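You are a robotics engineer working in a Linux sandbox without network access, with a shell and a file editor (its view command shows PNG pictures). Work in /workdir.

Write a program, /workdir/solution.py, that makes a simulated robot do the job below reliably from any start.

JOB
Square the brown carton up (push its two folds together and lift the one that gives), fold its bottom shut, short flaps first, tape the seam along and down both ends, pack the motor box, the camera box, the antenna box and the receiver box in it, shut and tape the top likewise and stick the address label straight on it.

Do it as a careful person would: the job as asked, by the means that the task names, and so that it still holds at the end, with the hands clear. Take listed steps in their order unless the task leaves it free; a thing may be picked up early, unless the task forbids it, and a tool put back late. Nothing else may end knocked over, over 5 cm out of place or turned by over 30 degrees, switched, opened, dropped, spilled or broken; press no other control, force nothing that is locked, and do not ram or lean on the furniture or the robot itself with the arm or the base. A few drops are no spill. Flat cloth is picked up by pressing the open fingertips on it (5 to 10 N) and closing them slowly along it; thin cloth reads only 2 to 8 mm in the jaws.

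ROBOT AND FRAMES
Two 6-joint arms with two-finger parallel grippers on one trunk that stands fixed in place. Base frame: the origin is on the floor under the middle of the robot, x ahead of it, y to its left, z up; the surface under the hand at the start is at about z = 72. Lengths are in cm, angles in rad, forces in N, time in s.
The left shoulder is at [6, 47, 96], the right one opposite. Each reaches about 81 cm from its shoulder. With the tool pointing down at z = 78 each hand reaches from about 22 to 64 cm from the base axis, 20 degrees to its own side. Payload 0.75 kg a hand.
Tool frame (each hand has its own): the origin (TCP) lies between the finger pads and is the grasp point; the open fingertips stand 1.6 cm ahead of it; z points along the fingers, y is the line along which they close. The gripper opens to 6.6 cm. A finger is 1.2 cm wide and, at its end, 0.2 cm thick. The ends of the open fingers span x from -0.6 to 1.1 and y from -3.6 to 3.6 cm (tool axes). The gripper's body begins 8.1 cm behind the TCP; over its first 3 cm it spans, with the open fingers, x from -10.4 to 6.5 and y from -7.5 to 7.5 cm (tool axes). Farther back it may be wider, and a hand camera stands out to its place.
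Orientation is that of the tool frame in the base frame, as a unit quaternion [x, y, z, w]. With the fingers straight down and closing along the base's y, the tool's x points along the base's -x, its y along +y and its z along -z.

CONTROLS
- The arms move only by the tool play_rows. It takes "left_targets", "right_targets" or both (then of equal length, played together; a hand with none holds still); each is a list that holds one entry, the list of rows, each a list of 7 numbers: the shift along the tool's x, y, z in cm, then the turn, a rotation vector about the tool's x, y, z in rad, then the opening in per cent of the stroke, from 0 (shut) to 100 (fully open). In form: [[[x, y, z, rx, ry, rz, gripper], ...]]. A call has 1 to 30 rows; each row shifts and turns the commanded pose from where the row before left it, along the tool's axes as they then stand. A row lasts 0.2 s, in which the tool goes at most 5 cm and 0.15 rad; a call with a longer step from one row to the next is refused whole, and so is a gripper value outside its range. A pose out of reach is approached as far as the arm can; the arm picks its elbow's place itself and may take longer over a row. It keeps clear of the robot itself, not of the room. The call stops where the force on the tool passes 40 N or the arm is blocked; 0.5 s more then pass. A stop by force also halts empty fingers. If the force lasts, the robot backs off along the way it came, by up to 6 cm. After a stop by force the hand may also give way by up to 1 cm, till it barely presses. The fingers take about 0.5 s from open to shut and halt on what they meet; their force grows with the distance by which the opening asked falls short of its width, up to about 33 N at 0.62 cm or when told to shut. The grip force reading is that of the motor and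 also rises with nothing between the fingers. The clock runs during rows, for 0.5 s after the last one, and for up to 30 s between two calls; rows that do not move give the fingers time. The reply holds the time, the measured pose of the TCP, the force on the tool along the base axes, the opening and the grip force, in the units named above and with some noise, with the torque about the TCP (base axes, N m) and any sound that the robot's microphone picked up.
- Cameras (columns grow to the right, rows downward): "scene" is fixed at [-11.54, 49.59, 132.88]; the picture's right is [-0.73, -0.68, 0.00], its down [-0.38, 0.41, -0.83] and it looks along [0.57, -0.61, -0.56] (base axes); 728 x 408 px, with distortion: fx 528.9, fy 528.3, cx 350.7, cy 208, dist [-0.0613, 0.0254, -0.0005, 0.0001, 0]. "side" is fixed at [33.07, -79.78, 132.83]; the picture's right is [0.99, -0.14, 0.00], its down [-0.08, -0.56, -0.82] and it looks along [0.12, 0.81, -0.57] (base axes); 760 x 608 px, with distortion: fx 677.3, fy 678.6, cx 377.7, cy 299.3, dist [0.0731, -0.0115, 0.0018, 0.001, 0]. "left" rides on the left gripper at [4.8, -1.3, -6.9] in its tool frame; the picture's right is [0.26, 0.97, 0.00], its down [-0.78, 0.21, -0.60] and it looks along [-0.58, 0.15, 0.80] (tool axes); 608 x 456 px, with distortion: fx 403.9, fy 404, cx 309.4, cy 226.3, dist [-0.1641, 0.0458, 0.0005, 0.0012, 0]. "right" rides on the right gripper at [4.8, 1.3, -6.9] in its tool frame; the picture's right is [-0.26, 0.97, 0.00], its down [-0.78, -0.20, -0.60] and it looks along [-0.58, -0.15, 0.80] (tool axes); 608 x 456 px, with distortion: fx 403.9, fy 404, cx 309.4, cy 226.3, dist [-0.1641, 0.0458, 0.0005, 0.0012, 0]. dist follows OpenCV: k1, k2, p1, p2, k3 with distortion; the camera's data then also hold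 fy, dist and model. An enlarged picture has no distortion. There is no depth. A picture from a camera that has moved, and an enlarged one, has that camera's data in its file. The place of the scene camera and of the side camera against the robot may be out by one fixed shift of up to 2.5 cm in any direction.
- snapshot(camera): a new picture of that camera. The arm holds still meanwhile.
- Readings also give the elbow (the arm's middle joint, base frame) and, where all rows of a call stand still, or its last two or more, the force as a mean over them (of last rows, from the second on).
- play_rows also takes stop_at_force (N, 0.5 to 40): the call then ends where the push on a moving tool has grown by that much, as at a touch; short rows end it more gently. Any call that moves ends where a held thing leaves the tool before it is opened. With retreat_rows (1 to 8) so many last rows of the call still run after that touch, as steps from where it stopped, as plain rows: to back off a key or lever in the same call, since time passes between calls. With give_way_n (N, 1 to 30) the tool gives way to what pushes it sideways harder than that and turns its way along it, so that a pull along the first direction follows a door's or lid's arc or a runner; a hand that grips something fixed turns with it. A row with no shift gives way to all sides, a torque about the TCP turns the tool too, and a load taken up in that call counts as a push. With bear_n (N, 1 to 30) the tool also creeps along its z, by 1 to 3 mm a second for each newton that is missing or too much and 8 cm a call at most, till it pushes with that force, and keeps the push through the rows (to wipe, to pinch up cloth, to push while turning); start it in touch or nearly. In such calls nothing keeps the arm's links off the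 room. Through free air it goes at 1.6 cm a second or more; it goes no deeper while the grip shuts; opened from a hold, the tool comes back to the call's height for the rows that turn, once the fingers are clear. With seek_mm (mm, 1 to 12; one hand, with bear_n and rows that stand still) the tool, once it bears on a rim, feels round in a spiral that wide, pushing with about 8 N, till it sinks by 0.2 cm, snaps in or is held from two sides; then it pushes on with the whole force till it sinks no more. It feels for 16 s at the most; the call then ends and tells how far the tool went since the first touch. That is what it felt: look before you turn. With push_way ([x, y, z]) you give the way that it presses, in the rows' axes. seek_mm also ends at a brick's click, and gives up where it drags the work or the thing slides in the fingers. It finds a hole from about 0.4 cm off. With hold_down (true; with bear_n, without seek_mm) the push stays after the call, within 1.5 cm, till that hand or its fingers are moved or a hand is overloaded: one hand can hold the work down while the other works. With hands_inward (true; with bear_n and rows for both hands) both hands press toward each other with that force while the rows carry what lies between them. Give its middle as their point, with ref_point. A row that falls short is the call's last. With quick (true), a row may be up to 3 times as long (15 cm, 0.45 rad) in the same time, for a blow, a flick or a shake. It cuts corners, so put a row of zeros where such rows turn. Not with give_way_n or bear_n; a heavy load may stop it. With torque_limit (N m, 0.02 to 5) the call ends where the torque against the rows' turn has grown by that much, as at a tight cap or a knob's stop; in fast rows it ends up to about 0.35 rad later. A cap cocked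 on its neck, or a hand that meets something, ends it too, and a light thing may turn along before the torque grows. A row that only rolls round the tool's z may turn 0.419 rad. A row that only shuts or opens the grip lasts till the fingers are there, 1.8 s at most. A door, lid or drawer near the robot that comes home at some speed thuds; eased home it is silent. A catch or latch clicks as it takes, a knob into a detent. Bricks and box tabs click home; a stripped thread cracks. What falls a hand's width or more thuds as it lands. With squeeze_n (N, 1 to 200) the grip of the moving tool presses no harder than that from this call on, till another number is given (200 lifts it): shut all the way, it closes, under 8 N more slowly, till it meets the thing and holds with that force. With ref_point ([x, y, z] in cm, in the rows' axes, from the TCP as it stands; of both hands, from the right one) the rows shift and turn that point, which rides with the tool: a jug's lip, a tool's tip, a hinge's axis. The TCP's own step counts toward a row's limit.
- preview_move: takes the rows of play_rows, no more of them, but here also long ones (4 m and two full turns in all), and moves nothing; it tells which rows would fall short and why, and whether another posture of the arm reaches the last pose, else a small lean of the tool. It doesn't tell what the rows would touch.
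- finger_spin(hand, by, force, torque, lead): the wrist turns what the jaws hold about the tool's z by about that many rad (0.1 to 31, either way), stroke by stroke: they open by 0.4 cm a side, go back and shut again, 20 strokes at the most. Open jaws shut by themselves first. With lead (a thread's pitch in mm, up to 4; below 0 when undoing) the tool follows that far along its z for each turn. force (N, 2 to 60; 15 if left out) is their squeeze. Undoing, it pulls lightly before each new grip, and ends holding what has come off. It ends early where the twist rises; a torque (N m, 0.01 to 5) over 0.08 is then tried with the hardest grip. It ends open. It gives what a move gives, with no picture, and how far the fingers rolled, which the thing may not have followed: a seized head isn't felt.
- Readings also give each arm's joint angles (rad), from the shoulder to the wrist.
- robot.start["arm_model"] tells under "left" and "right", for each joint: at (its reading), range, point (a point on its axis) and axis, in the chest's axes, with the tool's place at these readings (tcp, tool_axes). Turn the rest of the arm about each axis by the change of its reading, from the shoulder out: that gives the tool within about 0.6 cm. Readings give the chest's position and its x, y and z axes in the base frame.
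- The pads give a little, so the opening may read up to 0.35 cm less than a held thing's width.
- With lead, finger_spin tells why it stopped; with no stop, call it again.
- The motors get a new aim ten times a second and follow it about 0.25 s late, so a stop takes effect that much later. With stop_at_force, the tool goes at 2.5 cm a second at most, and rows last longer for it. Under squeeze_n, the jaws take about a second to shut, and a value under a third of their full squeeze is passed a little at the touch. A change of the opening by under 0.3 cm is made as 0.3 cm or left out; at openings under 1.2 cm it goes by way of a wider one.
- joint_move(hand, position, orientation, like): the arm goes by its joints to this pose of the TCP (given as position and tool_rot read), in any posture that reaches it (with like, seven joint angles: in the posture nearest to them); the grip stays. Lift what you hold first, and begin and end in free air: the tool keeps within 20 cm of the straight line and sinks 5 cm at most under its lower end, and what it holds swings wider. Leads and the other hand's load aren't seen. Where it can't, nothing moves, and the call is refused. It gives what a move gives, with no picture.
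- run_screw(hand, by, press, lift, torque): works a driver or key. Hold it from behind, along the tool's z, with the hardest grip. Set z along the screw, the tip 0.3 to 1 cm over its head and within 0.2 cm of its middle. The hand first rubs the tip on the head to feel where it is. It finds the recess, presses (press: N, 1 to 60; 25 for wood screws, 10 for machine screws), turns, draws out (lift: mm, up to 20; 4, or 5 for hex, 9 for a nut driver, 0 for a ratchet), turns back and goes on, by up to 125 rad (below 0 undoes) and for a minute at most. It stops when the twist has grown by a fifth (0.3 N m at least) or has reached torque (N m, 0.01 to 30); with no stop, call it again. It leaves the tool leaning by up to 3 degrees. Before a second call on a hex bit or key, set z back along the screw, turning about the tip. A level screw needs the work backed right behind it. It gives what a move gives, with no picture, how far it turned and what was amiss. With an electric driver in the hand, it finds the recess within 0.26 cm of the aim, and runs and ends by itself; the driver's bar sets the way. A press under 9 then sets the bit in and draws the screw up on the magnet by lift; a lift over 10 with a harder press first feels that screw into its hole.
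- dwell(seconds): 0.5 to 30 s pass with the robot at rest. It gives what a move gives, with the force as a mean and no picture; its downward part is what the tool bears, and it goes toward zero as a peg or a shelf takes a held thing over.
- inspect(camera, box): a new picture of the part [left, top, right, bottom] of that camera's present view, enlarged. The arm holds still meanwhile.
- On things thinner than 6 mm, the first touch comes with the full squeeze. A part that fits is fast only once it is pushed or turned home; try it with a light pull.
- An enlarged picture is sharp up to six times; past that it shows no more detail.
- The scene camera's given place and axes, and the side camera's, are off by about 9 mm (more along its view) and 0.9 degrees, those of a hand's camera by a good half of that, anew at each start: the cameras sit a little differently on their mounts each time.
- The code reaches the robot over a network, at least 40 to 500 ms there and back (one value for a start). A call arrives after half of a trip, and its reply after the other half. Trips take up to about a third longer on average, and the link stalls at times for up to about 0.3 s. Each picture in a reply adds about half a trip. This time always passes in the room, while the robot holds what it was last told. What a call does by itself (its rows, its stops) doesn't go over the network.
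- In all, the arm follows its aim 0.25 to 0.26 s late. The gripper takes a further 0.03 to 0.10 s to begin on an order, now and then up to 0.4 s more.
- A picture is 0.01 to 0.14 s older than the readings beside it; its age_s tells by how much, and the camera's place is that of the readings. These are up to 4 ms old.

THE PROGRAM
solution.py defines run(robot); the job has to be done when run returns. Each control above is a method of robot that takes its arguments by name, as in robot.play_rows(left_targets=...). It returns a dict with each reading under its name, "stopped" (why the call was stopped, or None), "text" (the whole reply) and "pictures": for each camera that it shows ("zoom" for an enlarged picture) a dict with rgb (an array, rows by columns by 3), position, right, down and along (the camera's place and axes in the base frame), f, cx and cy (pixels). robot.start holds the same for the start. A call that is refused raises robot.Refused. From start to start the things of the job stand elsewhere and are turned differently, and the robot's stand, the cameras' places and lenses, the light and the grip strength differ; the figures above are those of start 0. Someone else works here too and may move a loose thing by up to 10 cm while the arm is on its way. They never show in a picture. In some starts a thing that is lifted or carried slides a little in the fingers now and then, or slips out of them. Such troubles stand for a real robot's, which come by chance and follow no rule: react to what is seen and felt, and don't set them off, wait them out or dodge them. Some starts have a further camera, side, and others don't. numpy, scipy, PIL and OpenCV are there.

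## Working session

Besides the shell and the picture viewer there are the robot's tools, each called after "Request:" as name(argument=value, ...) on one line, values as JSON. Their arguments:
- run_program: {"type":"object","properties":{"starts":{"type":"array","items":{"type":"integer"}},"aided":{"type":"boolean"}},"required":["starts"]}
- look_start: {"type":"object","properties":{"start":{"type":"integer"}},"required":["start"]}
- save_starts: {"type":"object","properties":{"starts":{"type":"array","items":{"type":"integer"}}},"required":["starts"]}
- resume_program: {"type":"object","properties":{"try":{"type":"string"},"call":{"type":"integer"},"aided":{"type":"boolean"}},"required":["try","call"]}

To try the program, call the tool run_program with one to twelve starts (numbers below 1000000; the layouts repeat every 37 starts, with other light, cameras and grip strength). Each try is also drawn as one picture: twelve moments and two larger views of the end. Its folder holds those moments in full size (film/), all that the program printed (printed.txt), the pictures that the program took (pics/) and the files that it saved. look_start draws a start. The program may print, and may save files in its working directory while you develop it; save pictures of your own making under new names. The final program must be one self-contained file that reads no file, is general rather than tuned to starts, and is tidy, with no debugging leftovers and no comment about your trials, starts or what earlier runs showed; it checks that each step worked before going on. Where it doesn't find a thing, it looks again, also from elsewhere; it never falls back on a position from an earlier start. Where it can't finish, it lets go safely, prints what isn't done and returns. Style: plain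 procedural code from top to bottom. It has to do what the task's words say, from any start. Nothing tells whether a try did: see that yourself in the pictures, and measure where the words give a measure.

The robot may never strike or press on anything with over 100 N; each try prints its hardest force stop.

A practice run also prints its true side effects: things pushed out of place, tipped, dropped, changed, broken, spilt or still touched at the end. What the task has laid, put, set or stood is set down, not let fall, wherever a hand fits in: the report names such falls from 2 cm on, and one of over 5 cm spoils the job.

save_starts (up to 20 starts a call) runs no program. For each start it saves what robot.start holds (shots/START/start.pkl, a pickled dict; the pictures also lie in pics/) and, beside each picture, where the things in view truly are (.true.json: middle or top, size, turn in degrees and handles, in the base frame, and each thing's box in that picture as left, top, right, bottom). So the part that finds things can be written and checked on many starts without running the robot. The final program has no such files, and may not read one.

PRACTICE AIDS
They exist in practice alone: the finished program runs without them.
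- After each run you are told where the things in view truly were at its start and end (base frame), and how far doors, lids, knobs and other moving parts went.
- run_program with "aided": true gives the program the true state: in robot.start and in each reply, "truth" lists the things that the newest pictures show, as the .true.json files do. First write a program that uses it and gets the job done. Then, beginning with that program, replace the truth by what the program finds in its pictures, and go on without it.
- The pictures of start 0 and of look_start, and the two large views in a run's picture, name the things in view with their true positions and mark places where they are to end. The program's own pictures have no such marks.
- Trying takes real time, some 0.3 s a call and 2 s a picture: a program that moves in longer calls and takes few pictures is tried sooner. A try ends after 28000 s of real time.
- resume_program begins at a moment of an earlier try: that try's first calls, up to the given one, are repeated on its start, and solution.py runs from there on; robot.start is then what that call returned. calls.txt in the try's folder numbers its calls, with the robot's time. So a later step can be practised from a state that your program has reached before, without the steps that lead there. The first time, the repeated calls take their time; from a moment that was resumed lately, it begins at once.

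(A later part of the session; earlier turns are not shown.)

```bash
cd /workdir && ls && wc -l src/*.py && cat src/1_core.py
```

```text
bak
dev
pics
runs
shots
solution.py
src
start0
v
  512 src/1_core.py
  257 src/2_sight.py
  166 src/3_things.py
   74 src/4_find.py
  136 src/5_boxes.py
  203 src/6_square.py
  114 src/7_turn.py
  107 src/8_flaps.py
  155 src/9_tape.py
   41 src/9a_pack.py
  146 src/9b_label.py
   88 src/9c_job.py
 1999 total
"""Put up a flat carton, tape its bottom, pack four boxes, tape its top and label it.

Lengths are in cm and forces in N. A hand's pose is (place of the fingertips, tool axes as columns).
On the carton, u runs along the seam toward the right hand and v across it, away from the robot.
"""
import itertools
import re
from functools import partial

import cv2
import numpy as np
from scipy.optimize import least_squares, minimize
from scipy.spatial import cKDTree
from scipy.spatial.transform import Rotation

HANDS = ("left", "right")
OTHER = {"left": "right", "right": "left"}
SIDE = {"left": -1.0, "right": 1.0}
X, Y, Z = np.eye(3)
NONE = np.zeros(3)

TABLE = 72.0
DECK, DECK_FRONT = 83.3, 20.0
OPEN, TIP = 6.6, 1.6
UPPER_ARM, FOREARM, HAND_LENGTH, KINK = 30.58, 30.0, 21.58, 0.1962
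LOWEST = np.array([-1.5, -1.815, 0.035, -3.054, -1.833, -3.054])
HIGHEST = np.array([1.8, 1.222, 3.107, 3.054, 2.199, 3.054])
STIFFNESS = np.array([66, 250, 290, 25, 100, 5]) * 100.0
FRICTION = np.array([0.0015, 0.0115, 0.0095, 0.004, 0.005, 0.003])
FLANGE = np.array([[0.0, 0, 1], [0, 1, 0], [-1, 0, 0]])
REST = np.array([0.25, -0.35, 1.9, 0.0, 1.3, 0.25])

LINK = {}    # the robot and its last reply
ARM = {}     # for each hand: its aim, its calibration and what it holds
WORLD = {}   # for each thing: the blocks (middle, axes, half sizes) that the arms keep clear of
JOB = {}     # where the things were last seen and how far the work has got


class Trouble(Exception):
    """A step did not go as planned."""


# ---------------------------------------------------------------- geometry

def vec(*values):
    return np.array(values, float)


def unit(v):
    return v / np.linalg.norm(v)


def norm(v):
    return float(np.linalg.norm(v))


def sin(degrees):
    return np.sin(np.radians(degrees))


def cos(degrees):
    return np.cos(np.radians(degrees))


def heading(degrees):
    return vec(cos(degrees), sin(degrees), 0)


def bearing(v):
    return float(np.degrees(np.arctan2(v[1], v[0])))


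def wrap(degrees, period=360):
    return (degrees + period / 2) % period - period / 2


def turn(axis, degrees):
    return cv2.Rodrigues(unit(axis) * np.radians(degrees))[0]


def turn_of(axes):
    return Rotation.from_matrix(axes).as_rotvec()


def frame(along, closing):
    """Tool axes with the fingers pointing `along` and closing about the way of `closing`."""
    z = unit(along)
    y = unit(closing - z * (closing @ z))
    return np.column_stack([np.cross(y, z), y, z])


def block(middle, axes, size):
    return np.asarray(middle, float), axes, np.asarray(size, float) / 2


def corners(part):
    middle, axes, half = part
    return middle + (np.array(list(itertools.product((-1, 1), repeat=3))) * half) @ axes.T


def skin(low, high, step=1.3):
    """Points on the faces of an upright block."""
    lines = [np.linspace(a, b, int((b - a) / step) + 2) for a, b in zip(low, high)]
    points = np.stack(np.meshgrid(*lines), -1).reshape(-1, 3)
    return points[(np.isclose(points, low) | np.isclose(points, high)).any(1)]


def distance(points, part):
    middle, axes, half = part
    beyond = np.abs((points - middle) @ axes) - half
    return np.linalg.norm(np.maximum(beyond, 0), axis=-1) + np.minimum(beyond.max(-1), 0)


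# ---------------------------------------------------------------- the arms

def shoulder(hand):
    return vec(6, -47 * SIDE[hand], 96)


def about(axis, angle):
    return cv2.Rodrigues(axis * angle)[0]


def chain(hand, q):
    """The fingertips, the tool's axes, and a point and the axis of each joint."""
    s, base = SIDE[hand], shoulder(hand)
    waist = about(Z, s * q[0])
    elbow = base + waist @ about(Y, q[1] + KINK) @ Z * UPPER_ARM
    forearm = waist @ about(Y, q[1] + q[2] - np.pi / 2)
    wrist = elbow + FOREARM * forearm[:, 0]
    rolled = forearm @ about(X, s * q[3])
    flange = rolled @ about(Y, q[4]) @ about(X, s * q[5])
    points = np.array([base, base, elbow, wrist, wrist, wrist])
    axes = np.array([s * Z, waist[:, 1], waist[:, 1], s * forearm[:, 0], rolled[:, 1], s * flange[:, 0]])
    return wrist + HAND_LENGTH * flange[:, 0], flange @ FLANGE, points, axes


def forward(hand, q):
    return chain(hand, q)[:2]


def levers(hand, q, point=NONE):
    """How a point of the tool moves and how the tool turns with each joint."""
    tip, tool, points, axes = chain(hand, q)
    return np.cross(axes, tip + tool @ point - points).T, axes.T


def inverse(hand, tip, tool, near=None):
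    """Joint angles for a pose, or None where it lies out of reach or past a joint's limit."""
    s = SIDE[hand]
    wrist = tip - HAND_LENGTH * tool[:, 2] - shoulder(hand)
    reach, radius = norm(wrist), np.hypot(wrist[0], wrist[1])
    if not 10 < reach < UPPER_ARM + FOREARM - 0.4:
        return None
    waist = np.arctan2(wrist[1], wrist[0])
    lift = np.arctan2(radius, wrist[2]) - np.arccos((UPPER_ARM**2 + reach**2 - FOREARM**2) / (2 * UPPER_ARM * reach))
    dip = np.arctan2(UPPER_ARM * np.cos(lift) - wrist[2], radius - UPPER_ARM * np.sin(lift))
    m = (about(Z, waist) @ about(Y, dip)).T @ tool @ FLANGE.T
    q = vec(s * waist, lift - KINK, dip - lift + KINK + np.pi / 2, s * np.arctan2(m[1, 0], -m[2, 0]),
            np.arccos(np.clip(m[0, 0], -1, 1)), s * np.arctan2(m[0, 1], m[0, 2]))
    jumps = near is not None and np.abs(q - near).max() > 1.2
    return None if jumps or (q < LOWEST + 0.05).any() or (q > HIGHEST - 0.05).any() else q


def ease(hand, q):
    """How far a posture stays from the limits of reach, of the joints and of a straight wrist."""
    stretch = UPPER_ARM + FOREARM - norm(chain(hand, q)[2][3] - shoulder(hand))
    return min((q - LOWEST).min(), (HIGHEST - q).min(), q[4] - 0.1, stretch / 10)


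def effort(q0, q1):
    return norm((q1 - q0) * (1, 1, 1, 0.4, 0.4, 0.25))


def read_pose(hand):
    reply = LINK["reply"]
    tool = Rotation.from_quat(reply[hand + "_tool_rot"]).as_matrix()
    return np.array(reply[hand + "_position"]) + TIP * tool[:, 2], tool


def read_joints(hand):
    return np.array(LINK["reply"][hand + "_joint angles"])[[0, 1, 3, 4, 5, 6]]


def joints(hand):
    return read_joints(hand) + ARM[hand]["offset"]


def pose(hand):
    return forward(hand, joints(hand))


def aim(hand):
    return forward(hand, ARM[hand]["q"])


def width(hand):
    return LINK["reply"][hand + "_width"]


def lag(hand):
    return ARM[hand]["q"] - joints(hand)


def busy(hand):
    return ARM[hand]["load"] is not None or ARM[hand]["push"].any()


def connect(robot):
    LINK.update(robot=robot, reply=robot.start, heard=[])
    WORLD["table"] = [block((0, 0, TABLE - 20), np.eye(3), (400, 400, 40))]
    WORLD["deck"] = [block((DECK_FRONT - 25, 0, DECK - 10), np.eye(3), (50, 130, 20))]
    for hand in HANDS:
        ARM[hand] = dict(offset=np.zeros(6), mount=np.zeros(6), bias=np.zeros(6), friction=FRICTION.copy(), trails=[],
                         opening=min(width(hand), OPEN), load=None, holds=None, point=NONE)
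        anchor(hand)


def anchor(hand):
    """After a stop the robot takes the measured pose for its aim; follow suit."""
    ARM[hand].update(sent=read_pose(hand), q=joints(hand), way=np.zeros(6), trim=np.zeros(6), push=NONE)


# ---------------------------------------------------------------- keeping clear

def hand_shape(hand, opening):
    """The convex parts of a hand as points in the tool's axes, from the fingertips."""
    fingers = [np.array([(x * min(0.55 + 0.33 * d, 2.9), s * (opening / 2 + y), -d)
                         for d in np.arange(0, 9.4, 0.77) for x in (-1, 0, 1) for y in (0.05 * d, min(0.2 + 0.4 * d, 2.55))])
               for s in (-1, 1)]
    lens = 1.3 * SIDE[hand]
    return fingers + [skin((-2, -7.5, -11.9), (2, 7.5, -9.3), 1.6), skin((3.5, lens - 1.2, -10.6), (6.5, lens + 1.2, -8.9)),
                      skin((-12, -2.3, -15.6), (-6.5, 2.3, -10.9), 1.9), skin((-4.3, -3, -23), (2, 3, -11), 2.5)]


SHAPES = {}
LIMB = skin((-2.5, -2.8, -3), (2.5, 2.8, 30), 3)


def body(hand, q, opening):
    """The convex parts of an arm, with what it holds, as points in the base frame."""
    key = hand, round(opening * 4) / 4
    if key not in SHAPES:
        SHAPES[key] = hand_shape(*key)
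    tip, tool, points, axes = chain(hand, q)
    load = ARM[hand]["load"]
    parts = [tip + part @ tool.T for part in SHAPES[key]] + [points[2] + LIMB @ frame(points[3] - points[2], axes[1]).T]
    return parts if load is None else parts + [tip + load @ tool.T]


def gap(points, but=()):
    """The least distance from points to the table, the robot's deck and the things, but for those named."""
    parts = [part for name, parts in WORLD.items() if name not in but for part in parts]
    return min(distance(points, part).min() for part in parts)


def room(hand, q, opening, but=()):
    return gap(np.vstack(body(hand, q, opening)), but)


def above(tip, tool, rise):
    """A pose on the way out from a pose: half upward, half backward."""
    return tip + rise * unit(Z - tool[:, 2]), tool


def clearance(hand, poses, opening, but):
    """The least room that a hand has in some poses; far below zero where it cannot take one of them."""
    qs = [inverse(hand, tip, tool) for tip, tool in poses]
    if any(q is None or ease(hand, q) < 0.06 for q in qs) or np.abs(np.diff(qs, axis=0)).max(initial=0) > 1:
        return -99.0
    if min(part[:, 2].min() for part in body(hand, qs[0], opening)[2:]) < TABLE + 0.7:
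        return -99.0
    return min(room(hand, q, opening, (*but, "table")) for q in qs)


def apart(qs, openings):
    left, right = (np.vstack(body(hand, qs[hand], openings[hand])) for hand in HANDS)
    return min(cKDTree(left).query(right, distance_upper_bound=9)[0].min(), 9)


def between(hand, q0, q1, step=4.4, swing=0.13):
    """Postures on the way from q0 to q1, with no more than one row between any two."""
    count = 1
    while True:
        qs = [q0 + (q1 - q0) * k / count for k in range(count + 1)]
        poses = [forward(hand, q) for q in qs]
        worst = max(max(norm(a[0] - b[0]) / step, norm(a[1] - b[1]) / 1.414 / swing) for a, b in zip(poses, poses[1:]))
        if worst <= 1:
            return qs[1:]
        count = int(count * worst) + 1


def detours(hand, q):
    """Postures that lie above a posture, or back from it."""
    tip, tool = forward(hand, q)
    home = unit((shoulder(hand) - tip) * (1, 1, 0))
    shifts = [7 * Z, 5 * Z - 6 * tool[:, 2], 14 * Z, 12 * Z + 10 * home, 22 * Z + 8 * home]
    found = [inverse(hand, tip + shift, tool, q) for shift in shifts]
    return [q] + [other for other in found if other is not None]


def route(hand, goal, opening, around=None):
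    """A free way from the present aim to a posture; `around` is where the other arm stands, if it counts."""
    start, other = ARM[hand]["q"], OTHER[hand]
    wide = max(opening, ARM[hand]["opening"])

    def clearance(q):
        gap = 9 if around is None else apart({hand: q, other: around[0]}, {hand: wide, other: around[1]})
        return min(room(hand, q, wide), gap - 1)

    ends = [(forward(hand, q)[0], clearance(q) - 0.4) for q in (start, goal)]
    legs = {}

    def free(q):
        tip = forward(hand, q)[0]
        return clearance(q) >= min([2.2] + [gap + 0.2 * norm(tip - place) for place, gap in ends])

    def leg(a, b):
        key = a.tobytes(), b.tobytes()
        if key not in legs:
            qs = between(hand, a, b) if norm(a - b) > 1e-6 else []
            legs[key] = qs if all(free(q) for q in qs[1::2] + qs[::2]) else None
        return legs[key]

    ways = []
    for a, b in itertools.product(detours(hand, start), detours(hand, goal)):
        high = (a + b) / 2 - vec(0, 0.45, 0.1, 0, 0, 0)
        ways += [[start, a, b, goal], [start, a, high, b, goal], [start, a, REST, b, goal]]
    for way in sorted(ways, key=lambda way: sum(map(effort, way, way[1:]))):
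        if all(leg(a, b) is not None for a, b in zip(way, way[1:])):
            return [q for a, b in zip(way, way[1:]) for q in leg(a, b)] or [goal]
    return None


# ---------------------------------------------------------------- moving

def row(hand, q, opening, push):
    """The next row of play_rows, led ahead by the joints' friction and by the force that is wanted."""
    arm = ARM[hand]
    arm["way"] = np.clip(arm["way"] + (q - arm["q"]) / 0.002, -1, 1)
    lead = arm["bias"] + arm["trim"] + arm["friction"] * arm["way"] + levers(hand, q, arm["point"])[0].T @ push / STIFFNESS
    tip, tool = forward(hand, q - arm["offset"] + lead)
    was_tip, was_tool = arm["sent"]
    shift = was_tool.T @ (tip - TIP * tool[:, 2] - was_tip + TIP * was_tool[:, 2])
    swing = turn_of(was_tool.T @ tool)
    share = min(1, 4.95 / max(norm(shift), 1e-6), 0.149 / max(norm(swing), 1e-6))
    tool = was_tool @ cv2.Rodrigues(share * swing)[0]
    tip = was_tip - TIP * was_tool[:, 2] + was_tool @ shift * share + TIP * tool[:, 2]
    arm.update(q=q, opening=opening, push=push, sent=(tip, tool))
    return [float(x) for x in (*share * shift, *share * swing, np.clip(opening / OPEN, 0, 1) * 100)]


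def play(tracks, **options):
    """Play lists of (joint angles, opening, force) for one or both hands."""
    count = max(len(track) for track in tracks.values())
    tracks = {hand: tracks.get(hand) or [(ARM[hand]["q"], ARM[hand]["opening"], ARM[hand]["push"])] for hand in HANDS}
    done = repeats = 0
    while done < count:
        steps = range(done, min(done + 30, count))
        rows = {hand + "_targets": [[row(hand, *track[min(k, len(track) - 1)]) for k in steps]] for hand, track in tracks.items()}
        reply = LINK["reply"] = LINK["robot"].play_rows(**rows, **options)
        LINK["heard"] += [line for line in reply["text"].split("\n") if line.startswith("heard")]
        short = [hand for hand in HANDS if any(key.startswith(hand + " hand out of reach") for key in reply)]
        for hand in HANDS if reply["stopped"] else short:
            anchor(hand)
        if short:
            raise Trouble(f"the {short[0]} hand fell short of its way")
        if not reply["stopped"]:
            done += len(steps)
            continue
        carrying = any(ARM[hand]["load"] is not None and hand in reply["stopped"] for hand in HANDS)
        at = re.search(r"row (\d+)", reply["stopped"])
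        repeats += 1
        if "held thing" not in reply["stopped"] or carrying or not at or repeats > 5:
            raise Trouble(reply["stopped"])
        done += int(at[1]) - 1


def straight(hand, q, targets, counts):
    """Rows along straight lines through targets (tip, tool, opening, force), or None where one is out of reach."""
    track = []
    for (tip0, tool0, _, push0), (tip1, tool1, opening, push1), count in zip(targets, targets[1:], counts):
        swing = turn_of(tool0.T @ tool1)
        for k in np.arange(1, count + 1) / count:
            q = inverse(hand, tip0 + (tip1 - tip0) * k, tool0 @ cv2.Rodrigues(swing * k)[0], q)
            if q is None:
                return None
            track.append((q, opening, push0 + (push1 - push0) * k))
    return track


def at(tip=None, tool=None, opening=None, push=None):
    """A target; what is left out stays as it is."""
    return tip, tool, opening, push


def move(*stages, speed=3.0, swing=0.11):
    """Go straight through stages, each a target for one or both hands, at so many cm and rad a row."""
    hands = [hand for hand in HANDS if any(hand in stage for stage in stages)]
    targets = {hand: [(*aim(hand), ARM[hand]["opening"], ARM[hand]["push"])] for hand in hands}
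    counts = []
    for stage in stages:
        most = 0
        for hand in hands:
            old = targets[hand][-1]
            new = tuple(was if wanted is None else wanted for was, wanted in zip(old, stage.get(hand, at())))
            targets[hand].append(new)
            most = max(most, norm(new[0] - old[0]) / speed, norm(turn_of(old[1].T @ new[1])) / swing, norm(new[3] - old[3]) / 3)
        counts.append(int(most) + 1)
    tracks = {hand: straight(hand, ARM[hand]["q"], targets[hand], counts) for hand in hands}
    if any(track is None for track in tracks.values()):
        raise Trouble("a straight move leaves the arm's reach")
    play(tracks)


def go(hand, *target, speed=3.0, swing=0.11, **named):
    move({hand: at(*target, **named)}, speed=speed, swing=swing)


def shift(hand, by, **named):
    go(hand, aim(hand)[0] + by, **named)


def grip(hand, opening, rows=3):
    move(*[{hand: at(opening=opening)}] * rows)


def squeeze(hand, force):
    """Shut a hand, and from now on grip with no more than a force."""
    play({hand: [(ARM[hand]["q"], 0, ARM[hand]["push"])] * 6}, squeeze_n=force)


def release(hand, opening):
    ARM[hand].update(load=None, holds=None, point=NONE)
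    grip(hand, opening)


def learn(hand):
    """Update the model of how far each joint trails its command, from a move in free air."""
    arm = ARM[hand]
    trail = lag(hand) + arm["bias"] + arm["friction"] * arm["way"]
    arm["trails"] = arm["trails"][-39:] + [(arm["way"].copy(), trail)]
    ways, trails = (np.array(column) for column in zip(*arm["trails"]))
    for j in range(6):
        good = (np.abs(ways[:, j]) > 0.99) & (np.abs(trails[:, j]) < 0.06)
        terms = np.vstack([np.column_stack([np.ones(good.sum()), ways[good, j]]), 0.8 * np.eye(2)])
        bias, friction = np.linalg.lstsq(terms, np.r_[trails[good, j], 0, 0.8 * FRICTION[j]], rcond=None)[0]
        arm["bias"][j], arm["friction"][j] = bias, max(friction, 0.4 * FRICTION[j])


def travel(goals):
    """Bring hands through free air to postures; goals maps a hand to (joint angles, opening)."""
    if any(q is None for q, _ in goals.values()):
        raise Trouble("a pose is out of reach")
    now = {hand: (ARM[hand]["q"], ARM[hand]["opening"]) for hand in HANDS}
    plans = []
    if len(goals) == 2:
        ways = {hand: route(hand, *goals[hand]) for hand in HANDS}
        if all(ways.values()):
            need = min([3.5] + [apart(*({hand: end[hand][i] for hand in HANDS} for i in (0, 1))) - 0.5 for end in (now, goals)])
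            openings = {hand: goals[hand][1] for hand in HANDS}
            steps = range(max(len(way) for way in ways.values()))
            if all(apart({hand: way[min(k, len(way) - 1)] for hand, way in ways.items()}, openings) >= need for k in steps):
                plans = [ways]
    for order in itertools.permutations(goals):
        if not plans:
            places = dict(now)
            for hand in order:
                plans.append({hand: route(hand, *goals[hand], places[OTHER[hand]])})
                places[hand] = goals[hand]
            plans = plans if all(way for plan in plans for way in plan.values()) else []
    if not plans:
        raise Trouble("no free way for the arms")
    for ways in plans:
        tracks = {}
        for hand, way in ways.items():
            ARM[hand]["trim"] = np.zeros(6)
            before = way[-2] if len(way) > 1 else ARM[hand]["q"]
            tracks[hand] = [(q, goals[hand][1], NONE) for q in way[:-1] + [0.3 * before + 0.7 * way[-1], way[-1]]]
        play(tracks)
        for hand in ways:
            if norm(pose(hand)[0] - aim(hand)[0]) > 4:
                anchor(hand)
                raise Trouble(f"the {hand} hand did not get where it was sent")
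            if ARM[hand]["load"] is None:
                learn(hand)


def reach(targets):
    """Travel to targets (tip, tool, opening)."""
    travel({hand: (inverse(hand, tip, tool), ARM[hand]["opening"] if opening is None else opening)
            for hand, (tip, tool, opening, _) in targets.items()})


def settle(*hands, within=0.2):
    """In free air, trim the commands till the hands stand where they are meant to."""
    for _ in range(3):
        tracks = {}
        for hand in hands:
            arm, error = ARM[hand], lag(hand)
            reaches = levers(hand, arm["q"], arm["point"])[0]
            if norm(reaches @ error) > within or np.abs(error).max() > 0.025:
                matters = (np.linalg.norm(reaches, axis=0) * np.abs(error) > within / 3) | (np.abs(error) > 0.012)
                arm["trim"] = np.clip(arm["trim"] + 0.85 * error * matters, -0.07, 0.07)
                back = matters & (error * arm["way"] < 0)
                arm["way"] = np.where(back, 0.6 * np.sign(error), arm["way"])
                tracks[hand] = [(arm["q"], arm["opening"], arm["push"])]
        if not tracks:
            return
        play(tracks)
```

```bash
cd /workdir && cat src/8_flaps.py && cat dev/t17.py
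```

```text
# ---------------------------------------------------------------- the flaps

def flap_axes(outward, angle):
    """The way along a flap from its hinge and the normal of its outer face."""
    return Z * cos(angle) - outward * sin(angle), outward * cos(angle) + Z * sin(angle)


def spring(stiffness, angle, lever):
    """The force with which a flap that is folded for the first time pushes back."""
    return stiffness * np.radians(0.425 * abs(angle) + 5.4) / lever


def short_flap_stage(middle, u, angle, off=0.0, rise=0.0):
    """Each hand's inner finger on a short flap; past the level, the outer finger closes on the wall and pinches the fold."""
    v, stage = np.cross(Z, u), {}
    opening = OPEN if angle <= 90 else np.clip(4.8 * sin(angle) - 0.3 * cos(angle) + np.interp(angle, (100, 125), (1.6, 0.3)), 1.2, OPEN)
    force = spring(50, angle, 4.8) if angle > -5 and not off else 0
    for hand in HANDS:
        along, normal = flap_axes(SIDE[hand] * u, angle)
        tip = middle + SIDE[hand] * (11.2 + opening / 2) * u + 3.5 * v + (5.25 + rise) * Z + 4.8 * along + (0.3 + off) * normal
        stage[hand] = at(tip, frame(v * sin(25) - Z * cos(25), -u), opening, -force * (normal if angle < 90 else Z * sin(angle)))
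    return stage


def fold_short_flaps(middle, u):
    """Fold both short flaps right in, so that they spring back to about level."""
    stage = partial(short_flap_stage, middle, u)
    reach(stage(-20, 2, 2))
    move(stage(-20, 1))
    settle(*HANDS)
    move(*[stage(angle) for angle in range(-17, 169, 5)], *[{hand: at(*target[:2], 0, NONE) for hand, target in stage(175).items()}] * 4)
    move(*[{hand: at(opening=4.6, push=NONE) for hand in HANDS}] * 3)
    move(stage(100, 1), stage(60, 3), stage(60, 3, 8), speed=1.5)
    set_carton(left=95, right=95)


def long_flap_target(hand, top, u, across, rise, opening, push):
    """A hand that comes down along the seam; the nearer the two hands are to it, the farther back they stay."""
    outward, inward = SIDE[hand] * np.cross(Z, u), -SIDE[hand] * u
    tip = top + np.interp(across, (2.2, 7.5), (-1.5, 3)) * inward + across * outward + rise * Z
    return at(tip, frame(inward - Z, outward), opening, push[0] * outward + push[1] * Z)


def wedge_stage(top, u, way, angle, force=0.0, rise=0.0):
    """Both hands' shut fingers as wedges on the long flaps' edges, bending them inward (way 1) or outward (-1)."""
    slope = np.clip(90 - angle, 0, 50)
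    across, height = 7.65 - way * (LONG_FLAP * sin(angle) - 2.2), LONG_FLAP * cos(angle) + 0.5 - 2.2 * sin(slope) / cos(slope)
    return {hand: long_flap_target(hand, top, u, across, height + rise, 0, (-way * force * sin(slope), -force * cos(slope))) for hand in HANDS}


def bend_long_flaps(top, u, way, end):
    """Bend both long flaps at once; their edges' push on the fingers holds the carton down."""
    stage = partial(wedge_stage, top, u, way)
    reach(stage(-12 if way < 0 else -22, 0, 7))
    move(stage(-12 if way < 0 else -22), speed=1.5)
    settle(*HANDS, within=0.3)
    for angle in range(0,end+1,15): move(*[stage(a, np.interp(a, (-10, 10, 60, 90), (0, 3.5, 5, 9))) for a in (angle-10,angle-5,angle)]); flog(angle)
    move(stage(end, 0, 0.5), stage(50, 0, 2), stage(50, 0, 7), speed=1.5)
    set_carton(near=0.53 * way * end, far=0.53 * way * end)


def raise_long_flaps(top, u):
    """Bring splayed long flaps upright, each with the outer finger of an open hand."""
    def stage(share, force=0.0, off=0.0, rise=0.0):
        angles = [start + share * (22 - start) for start in (JOB["carton"]["near"], JOB["carton"]["far"])]
        return {hand: long_flap_target(hand, top, u, 5.4 + off - LONG_FLAP * sin(angle), LONG_FLAP * cos(angle) - 2.2 + rise, 5, (-force, 0))
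                for hand, angle in zip(HANDS, angles)}

    reach(stage(0, 0, 1.3, 7))
    move(stage(0, 0, 1.3), speed=1.5)
    settle(*HANDS, within=0.3)
    for k in range(3): move(*[stage(share, min(4, 8 * share)) for share in np.linspace(k/3, (k+1)/3, 5)], speed=1); flog('raise')
    move(stage(0.65), stage(0.65, 0, 0, 5), speed=1.5)
    set_carton(near=-5, far=-5)


def lift_off(hand, by):
    tip = aim(hand)[0]
    move({hand: at(tip + 0.5 * Z, push=NONE)}, {hand: at(tip + by)}, speed=2)


def fold_flaps():
    """Fold the short flaps and then the long ones, till the pictures show all four folded."""
    for _ in range(6):
        middle, u = centre_carton(*FLAPS)
        near, right, far, left = (JOB["carton"][flap] for flap in FLAPS)
        if min(near, far) > 35:
            return
        if min(left, right) < 60 and max(near, far) < 20:
            fold_short_flaps(middle, u)
        elif min(near, far) < -15:
            raise_long_flaps(middle + 5.5 * Z, u)
        else:
            bend_long_flaps(middle + 5.5 * Z, u, 1, 90)
    raise Trouble("the flaps do not stay folded")


def hold_flaps(top, u):
    """Press both long flaps down near the left end, with one of the left hand's fingers on each."""
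    tool, point = frame(u - Z, -np.cross(Z, u)), top - 8 * u
    reach({"left": at(point + 9 * Z, tool, OPEN)})
    go("left", point + 5 * Z)
    settle("left")
    move({"left": at(point + 3 * Z, push=-3 * Z)}, *[{"left": at(point + 0.2 * Z, opening=5, push=-16 * Z)}] * 2, speed=0.7)
    set_carton(near=90, far=90)
    if not -1.3 < (pose("left")[0] - top)[2] < 1.2:
        raise Trouble("the long flaps do not lie flat")
from bench import *
world(0)
def check(tag,a,f):
    ez={h:9 for h in HANDS}; cl=9; ap=9; dk=9
    for x,y,yaw in((40.3,-11,-90),(37,-8,-84),(37.5,-18,-96),(37.5,-18,-84),(35.7,-10,-96),(35.7,-16,-90)):
      for under in ((90,) if tag!='fold' else (0,90)):
        fl=0 if tag=='splay' else 95
        c=JOB['carton']=CART(x,y,yaw,near=a,far=a,left=fl,right=fl,under=under); m,ax=carton_frame(c); st=f(m+5.5*Z,ax[:,0])
        qs={h:inverse(h,*st[h][:2]) for h in HANDS}; op=st['left'][2]
        for h in HANDS: ez[h]=min(ez[h],-1 if qs[h] is None else ease(h,qs[h]))
        if all(q is not None for q in qs.values()):
            ap=min(ap,apart(qs,dict(left=op,right=op))); dk=min(dk,room('left',qs['left'],op,('label','feeder')))
            cl=min(cl,min(distance(np.vstack(body(h,qs[h],op)[2:]),p).min() for h in HANDS for p in plates(c)))
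            fg=min(distance(np.vstack(body('right',qs['right'],op)[:2]),p).min() for p in plates(c))
    print(tag,'a %3d: ease %.2f %.2f carton %.1f fingers %.1f apart %.1f deck %.1f'%(a,*ez.values(),cl,fg,ap,dk),'tip',((st['left'][0]-m-5.5*Z)@ax).round(1))
for a in(-22,0,15,30,45,60,75,90): check('fold',a,lambda t,u:wedge_stage(t,u,1,a))
for a in(-12,0,20,40,60,75): check('splay',-a,lambda t,u:wedge_stage(t,u,-1,a))
for a in(-50,-30,0,22): check('raise',a,lambda t,u:{h:long_flap_target(h,t,u,5.4-LONG_FLAP*sin(a),LONG_FLAP*cos(a)-2.2,5,(0,0)) for h in HANDS})
```

```bash
cd /workdir && cat src/9_tape.py src/9a_pack.py src/9c_job.py
```

```text
# ---------------------------------------------------------------- taping

GRASP, NOSE, ROLLER = vec(-7.7, -1.6, -0.3), vec(15.4, -1.6, -2.4), vec(14.4, -5.05, 0)
HANDLE = np.vstack([point + 0.5 * (CIRCLE * cos(slope) + Z * sin(slope)) for slope in (-90, -45, 0, 45, 90)
                    for point in corners(block((-8.55, -1.6, 0), np.eye(3), (11.6, 1.1, 2.4)))]
                   + [corners(block((-2.2, -1.6, 0), np.eye(3), (0.5, 3.2, 4)))])


def locate_gun():
    middle = JOB["gun"][0]
    return locate("tape gun", lambda views, radius: find_gun(views, middle, radius), ["right"], middle, 36)


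def gun_arc(place, angle=0, tilt=0, slide=0):
    """The hand on the handle, with the fingers tilted toward the gun's nose, while the gun stands on that at an angle.

    While it is still low, a gun that lies far away slides to where the arm can stand it upright.
    """
    axes = turn(Z, place[1])
    nose = place[0] + axes @ NOSE
    nose = nose - axes[:, 0] * min(angle / 28, 1) * max(0, norm((nose - shoulder("right"))[:2]) - 53)
    return nose + axes @ turn(Y, angle) @ (GRASP - slide * X - NOSE), axes @ turn(Y, -tilt) @ frame(-Z, Y)


def hung_gun(swivel, slide, depth):
    """The gun's origin and axes in the tool's axes; at a swivel of 0 it is in line with the fingers."""
    axes = turn(Y, swivel) @ np.column_stack([Z, Y, -X])
    return depth * X - axes @ (GRASP - slide * X), axes


def note_gun(*hung):
    origin, axes = hung_gun(*hung)
    load = np.vstack([middle + skin(-half, half, 2) @ axes.T for middle, _, half in gun_parts(origin, axes)])
    ARM["right"].update(load=load, holds=("gun",), point=origin + axes @ ROLLER)
    JOB["hung"] = hung


def take_gun():
    """Take the gun by its handle and lift it in a light grip, so that it swivels till it hangs from the fingers."""
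    views = locate_gun()
    tip, tool = gun_arc(JOB["gun"])
    reach({"right": at(tip + 7 * Z, tool, 4.5)})
    seen = JOB["gun"][0]
    if not find_gun(views + [picture("right")], seen, 3) or norm(JOB["gun"][0] - seen) > 2:
        raise Trouble("the tape gun is no longer where it was")
    tip, tool = gun_arc(JOB["gun"])
    go("right", tip + 3.5 * Z, tool)
    settle("right")
    go("right", tip, speed=1.2)
    squeeze("right", 8)
    check_gun()
    note_gun(-2, 0.8, 0.9)
    WORLD.pop("gun", None)
    move(*[{"right": at(*gun_arc(JOB["gun"], angle, angle / 11))} for angle in range(10, 91, 10)], speed=1.5)
    shift("right", 0.8 * Z)
    squeeze("right", 200)
    shift("right", 4 * Z - 3 * heading(JOB["gun"][1]), speed=1.5)
    check_gun()


def measure_gun():
    """See by the outline of its handle how the gun hangs between the fingers."""
    check_gun()
    view, (tip, tool) = picture("right"), pose("right")
    view["hidden"][:] = False
    red = (tint(view, "red") > 0.3) & (np.linalg.norm((shade(view) - ARM["right"]["white"])[..., :2], axis=-1) > 0.4)
    count, patches, stats, _ = cv2.connectedComponentsWithStats(cv2.erode(red.astype(np.uint8), None))
    if count < 2:
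        raise Trouble("the tape gun's handle is not to be seen")
    patch = cv2.dilate((patches == 1 + stats[1:, cv2.CC_STAT_AREA].argmax()).astype(np.uint8), None)
    view["handle"] = cv2.fillConvexPoly(np.full(red.shape, -1, np.float32), cv2.convexHull(cv2.findNonZero(patch)), 1)

    def model(swivel, slide, depth, aside):
        origin, axes = hung_gun(swivel, slide, depth)
        return [("handle", [tip + (origin + aside * Y + HANDLE @ axes.T) @ tool.T])]

    (swivel, slide, depth, _), quality = fit([view], model, (*JOB["hung"], 0), (2, 0.4, 0.3, 0.2))
    print('   hung', vec(swivel, slide, depth, quality))
    if quality < 0.7 or not -11 < swivel < 12:
        raise Trouble("the tape gun does not hang as it should")
    note_gun(swivel, slide + 0.6, depth)


def check_gun():
    if not 1.5 < width("right") < 3:
        raise Trouble("the right hand does not hold the tape gun")


def lay_gun_down():
    """Stand the gun on its nose where it came from and lower its handle."""
    home, (swivel, slide, _) = JOB["gun home"], JOB["hung"]
    arc = [gun_arc(home, 58 * share, (32 + swivel) * share, slide) for share in np.linspace(1, 0, 7)]
    reach({"right": at(arc[0][0] + 6 * Z, arc[0][1])})
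    move(*[{"right": at(*target)} for target in arc], speed=1.3)
    release("right", 4.5)
    shift("right", 8 * Z)
    JOB["gun"], WORLD["gun"] = home, gun_parts(home[0], turn(Z, home[1]))


def roller_pose(point, u, lean):
    """The right hand's pose that puts the middle of the roller at a point, with the gun leaning along u."""
    axes = turn(np.cross(Z, u), lean) @ np.column_stack([-Z, -u, np.cross(Z, u)])
    tool = axes @ hung_gun(*JOB["hung"])[1].T
    return point - tool @ ARM["right"]["point"], tool


def run_tape(top, u):
    """Roll tape from the middle of the seam over the right end and down it, and cut it off."""
    def roller(along, rise, lean, push=NONE):
        return {"right": at(*roller_pose(top + along * u + rise * Z, u, lean), push=push)}

    reach(roller(24, 5, 10))
    measure_gun()
    move(roller(6, 5, 25), roller(-2, 3, 25))
    settle("right")
    move(*[roller(-2, 0.6, 25, -4 * Z)] * 2, speed=0.5); see('down')
    (tip, tool), (swivel, slide, depth) = pose("right"), JOB["hung"]
    note_gun(swivel, slide + ((tip + tool @ ARM["right"]["point"] - top)[2] - 1.2) / cos(25), depth); print('  slide',vec(*JOB['hung']))
    move(roller(-2, 1.2, 25, -7 * Z))
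    move(roller(9, 1.2, 33, -7 * Z), speed=0.8); see('edge')
    move(roller(11, 1.1, 38, -3 * Z), speed=0.8, swing=0.06)
    move(roller(13.2, 0.5, 46), speed=0.8, swing=0.06)
    move(roller(14, -1.8, 60), speed=0.8, swing=0.06); see('c3')
    move(roller(12.5, -2, 62, -5 * u), speed=0.8, swing=0.06)
    move(roller(12.5, -6, 66, -6 * u), speed=0.6); see('tab')
    move(*[roller(12.5 + out, -6, lean, -3 * u) for out, lean in ((0, 50), (0.05, 40), (0.5, 30))], speed=1.2, swing=0.06)
    move(roller(22, -6, 30), speed=0.8); see('off')
    move(roller(22, 3, 20))


def shows_tape(top, u, view):
    """Whether the right half of the seam and the end below it differ in colour from the card on both sides."""
    v, colours = np.cross(Z, u), shade(view)[..., :2]
    colours[view["hidden"][::2, ::2]] = np.nan
    for middle, way in [(top + along * u, u) for along in (0, 5, 9)] + [(top + LENGTH / 2 * u - 2.8 * Z, 0.7 * Z)]:
        patch = middle + np.stack(np.meshgrid(*[np.linspace(-1, 1, 7)] * 2), -1) @ (way, v)
        pixels = [(project(view, patch + across * v) / 2).astype(np.float32) for across in (0, -5.3, 5.3)]
        strip, *sides = (np.median(cv2.remap(colours, where, None, cv2.INTER_NEAREST, borderValue=(np.nan,) * 2), axis=(0, 1)) for where in pixels)
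        contrasts = [norm(strip - side) for side in sides if np.isfinite(strip - side).all()]
        print('   contrast', np.round(contrasts, 2))
        if min(contrasts, default=0) < 0.045:
            return False
    return (view["eye"] - top) @ u > LENGTH / 2 + 6


def tape_half():
    """Tape the right half of the seam and down the right end."""
    middle, u = centre_carton(*FLAPS)
    top = middle + 5.5 * Z
    hold_flaps(top, u)
    take_gun()
    run_tape(top, u)
    lift_off("left", 5 * Z)
    lay_gun_down()
    locate("tape", lambda views, _: shows_tape(top, u, views[0]), ["right"], top + 6 * u, 34, u)


# ---------------------------------------------------------------- packing

PACKING = {"motor box": (2.2, -3.5), "camera box": (2.3, 3.4), "antenna box": (-5.7, -3.4), "receiver box": (-4.9, 2.6)}
FLOOR = TABLE + 0.8


def pack_box(name):
    """Set a box down in its corner of the carton; the hand leans toward the middle, where there is room for it."""
    middle, u = centre_carton(*FLAPS)
    if max(JOB["carton"]["near"], JOB["carton"]["far"]) > -18:
        bend_long_flaps(middle + 5.5 * Z, u, -1, 75)
        middle, u = centre_carton(*FLAPS)
    (along, across), size, v = PACKING[name], vec(*BOXES[name][1]), np.cross(Z, u)
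    views = locate_box(name, ["right"])
    grasps = [(Z * max(size[2] - 1.8, 0.9) - (abs(along) - np.clip(abs(along), 2.5, 3.3)) * end * X, frame(-Z, -end * Y)) for end in (1, -1)]
    opening = min(size[1] + 2.2, OPEN)
    tip, tool = max(grasps, key=lambda grasp: min(1, clearance("right", [above(*box_pose(JOB[name], *grasp), rise) for rise in (0, 6)], opening, (name, "deck")))
                    - 0.1 * box_pose(JOB[name], *grasp)[1][0, 0])
    take_box(name, views, "right", tip, tool, opening)
    axes = turn(u, 12.5 * np.sign(across)) @ turn(Z, bearing(along * tool[0, 0] * u))
    foot = vec(*middle[:2], FLOOR + 0.11 * size[1]) + along * u + across * v
    tip, tool = foot + axes @ tip, axes @ tool
    reach({"right": at(tip + 21 * Z, tool)})
    go("right", tip + 12 * Z)
    settle("right")
    go("right", tip + 2 * Z, speed=1.5)
    go("right", tip - 0.2 * Z, speed=0.6)
    check_hold("right", name)
    if (pose("right")[0] - tip)[2] > 1:
        go("right", tip + 21 * Z, speed=2)
        raise Trouble(f"something is in the way of the {name}")
    release("right", size[1] + 1)
    JOB[name] = foot, bearing(u)
    go("right", tip + 8 * Z, speed=2)
    total, count = agreement([picture("right")], [(BOXES[name][0], [corners(block(foot + size[2] / 2 * Z, turn(Z, bearing(u)), size))])])
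    go("right", tip + 19 * Z)
    print('   in carton', total / (count + 1), count)
    if total <= -0.6 * count:
        raise Trouble(f"the {name} is not to be seen in the carton")


# ---------------------------------------------------------------- the job

def back_off(hand):
    """Take a hand a little way out of where it is, by the first straight move that is in reach."""
    tip, tool = aim(hand)
    for way in (unit(Z - tool[:, 2]), Z, -tool[:, 2], unit(shoulder(hand) + 20 * Z - tip)):
        if straight(hand, ARM[hand]["q"], [(tip, tool, 0, NONE), (tip + 10 * way, tool, 0, NONE)], [6]):
            return go(hand, tip + 10 * way, speed=1.5)


def note_loss(hand):
    """Where a thing has left a hand, expect it below that hand."""
    name, tip = ARM[hand]["holds"][0], pose(hand)[0]
    if name in BOXES:
        JOB[name] = vec(*tip[:2], DECK if tip[0] < DECK_FRONT else TABLE), 0
    ARM[hand].update(load=None, holds=None, point=NONE)


def let_go():
    """Take the pressure off, back both hands away and put down what they hold."""
    for hand in HANDS:
        if ARM[hand]["holds"] and width(hand) < 1.5:
            note_loss(hand)
    loose = {hand: at(opening=min(width(hand) + 2, OPEN) if ARM[hand]["load"] is None else None, push=NONE) for hand in HANDS}
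    move(loose, loose, loose)
    for hand in HANDS:
        back_off(hand)
    for hand in HANDS:
        if ARM[hand]["holds"] == ("gun",):
            lay_gun_down()
        elif ARM[hand]["holds"]:
            put_on_deck(hand)


def attempt(step, *args):
    """Do a step; where it goes wrong, get the hands clear and begin it again."""
    for tries_left in (3, 2, 1, 0):
        try:
            return step(*args)
        except (Trouble, LINK["robot"].Refused) as trouble:
            print(f"{step.__name__.replace('_', ' ')}: {trouble}")
            if step is not let_go:
                attempt(let_go)
            if not tries_left:
                raise Trouble(trouble) from None


def make_room():
    attempt(look_round)
    JOB["gun home"] = JOB["gun"]
    while names := [name for name in BOXES if JOB[name][0][2] == TABLE]:
        attempt(park_box, max(names, key=lambda name: best_grasp(name, JOB[name])[0]))


def put_carton_up():
    attempt(open_up)
    attempt(square_up)
    choose_bench()
    attempt(stand_up)


def tape_seam():
    attempt(tape_half)
    swap_ends()
    attempt(tape_half)


def pack_boxes():
    attempt(turn_over)
    for name in PACKING:
        attempt(pack_box, name)


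def run(robot):
    connect(robot)
    shut = partial(attempt, fold_flaps)
    steps = [("finding the things", make_room), ("squaring the carton up", put_carton_up), ("folding its bottom shut", shut),
             ("taping the bottom", tape_seam), ("packing the boxes", pack_boxes), ("shutting the top", shut),
             ("taping the top", tape_seam), ("sticking the label on", partial(attempt, stick_label))]
    try:
        while steps:
            steps[0][1]()
            del steps[0]
        attempt(travel, {hand: (REST, OPEN) for hand in HANDS})
    except Trouble as trouble:
        print(f"Stopped, because {trouble}. Not done: {', '.join(name for name, _ in steps) or 'going to rest'}.")
```

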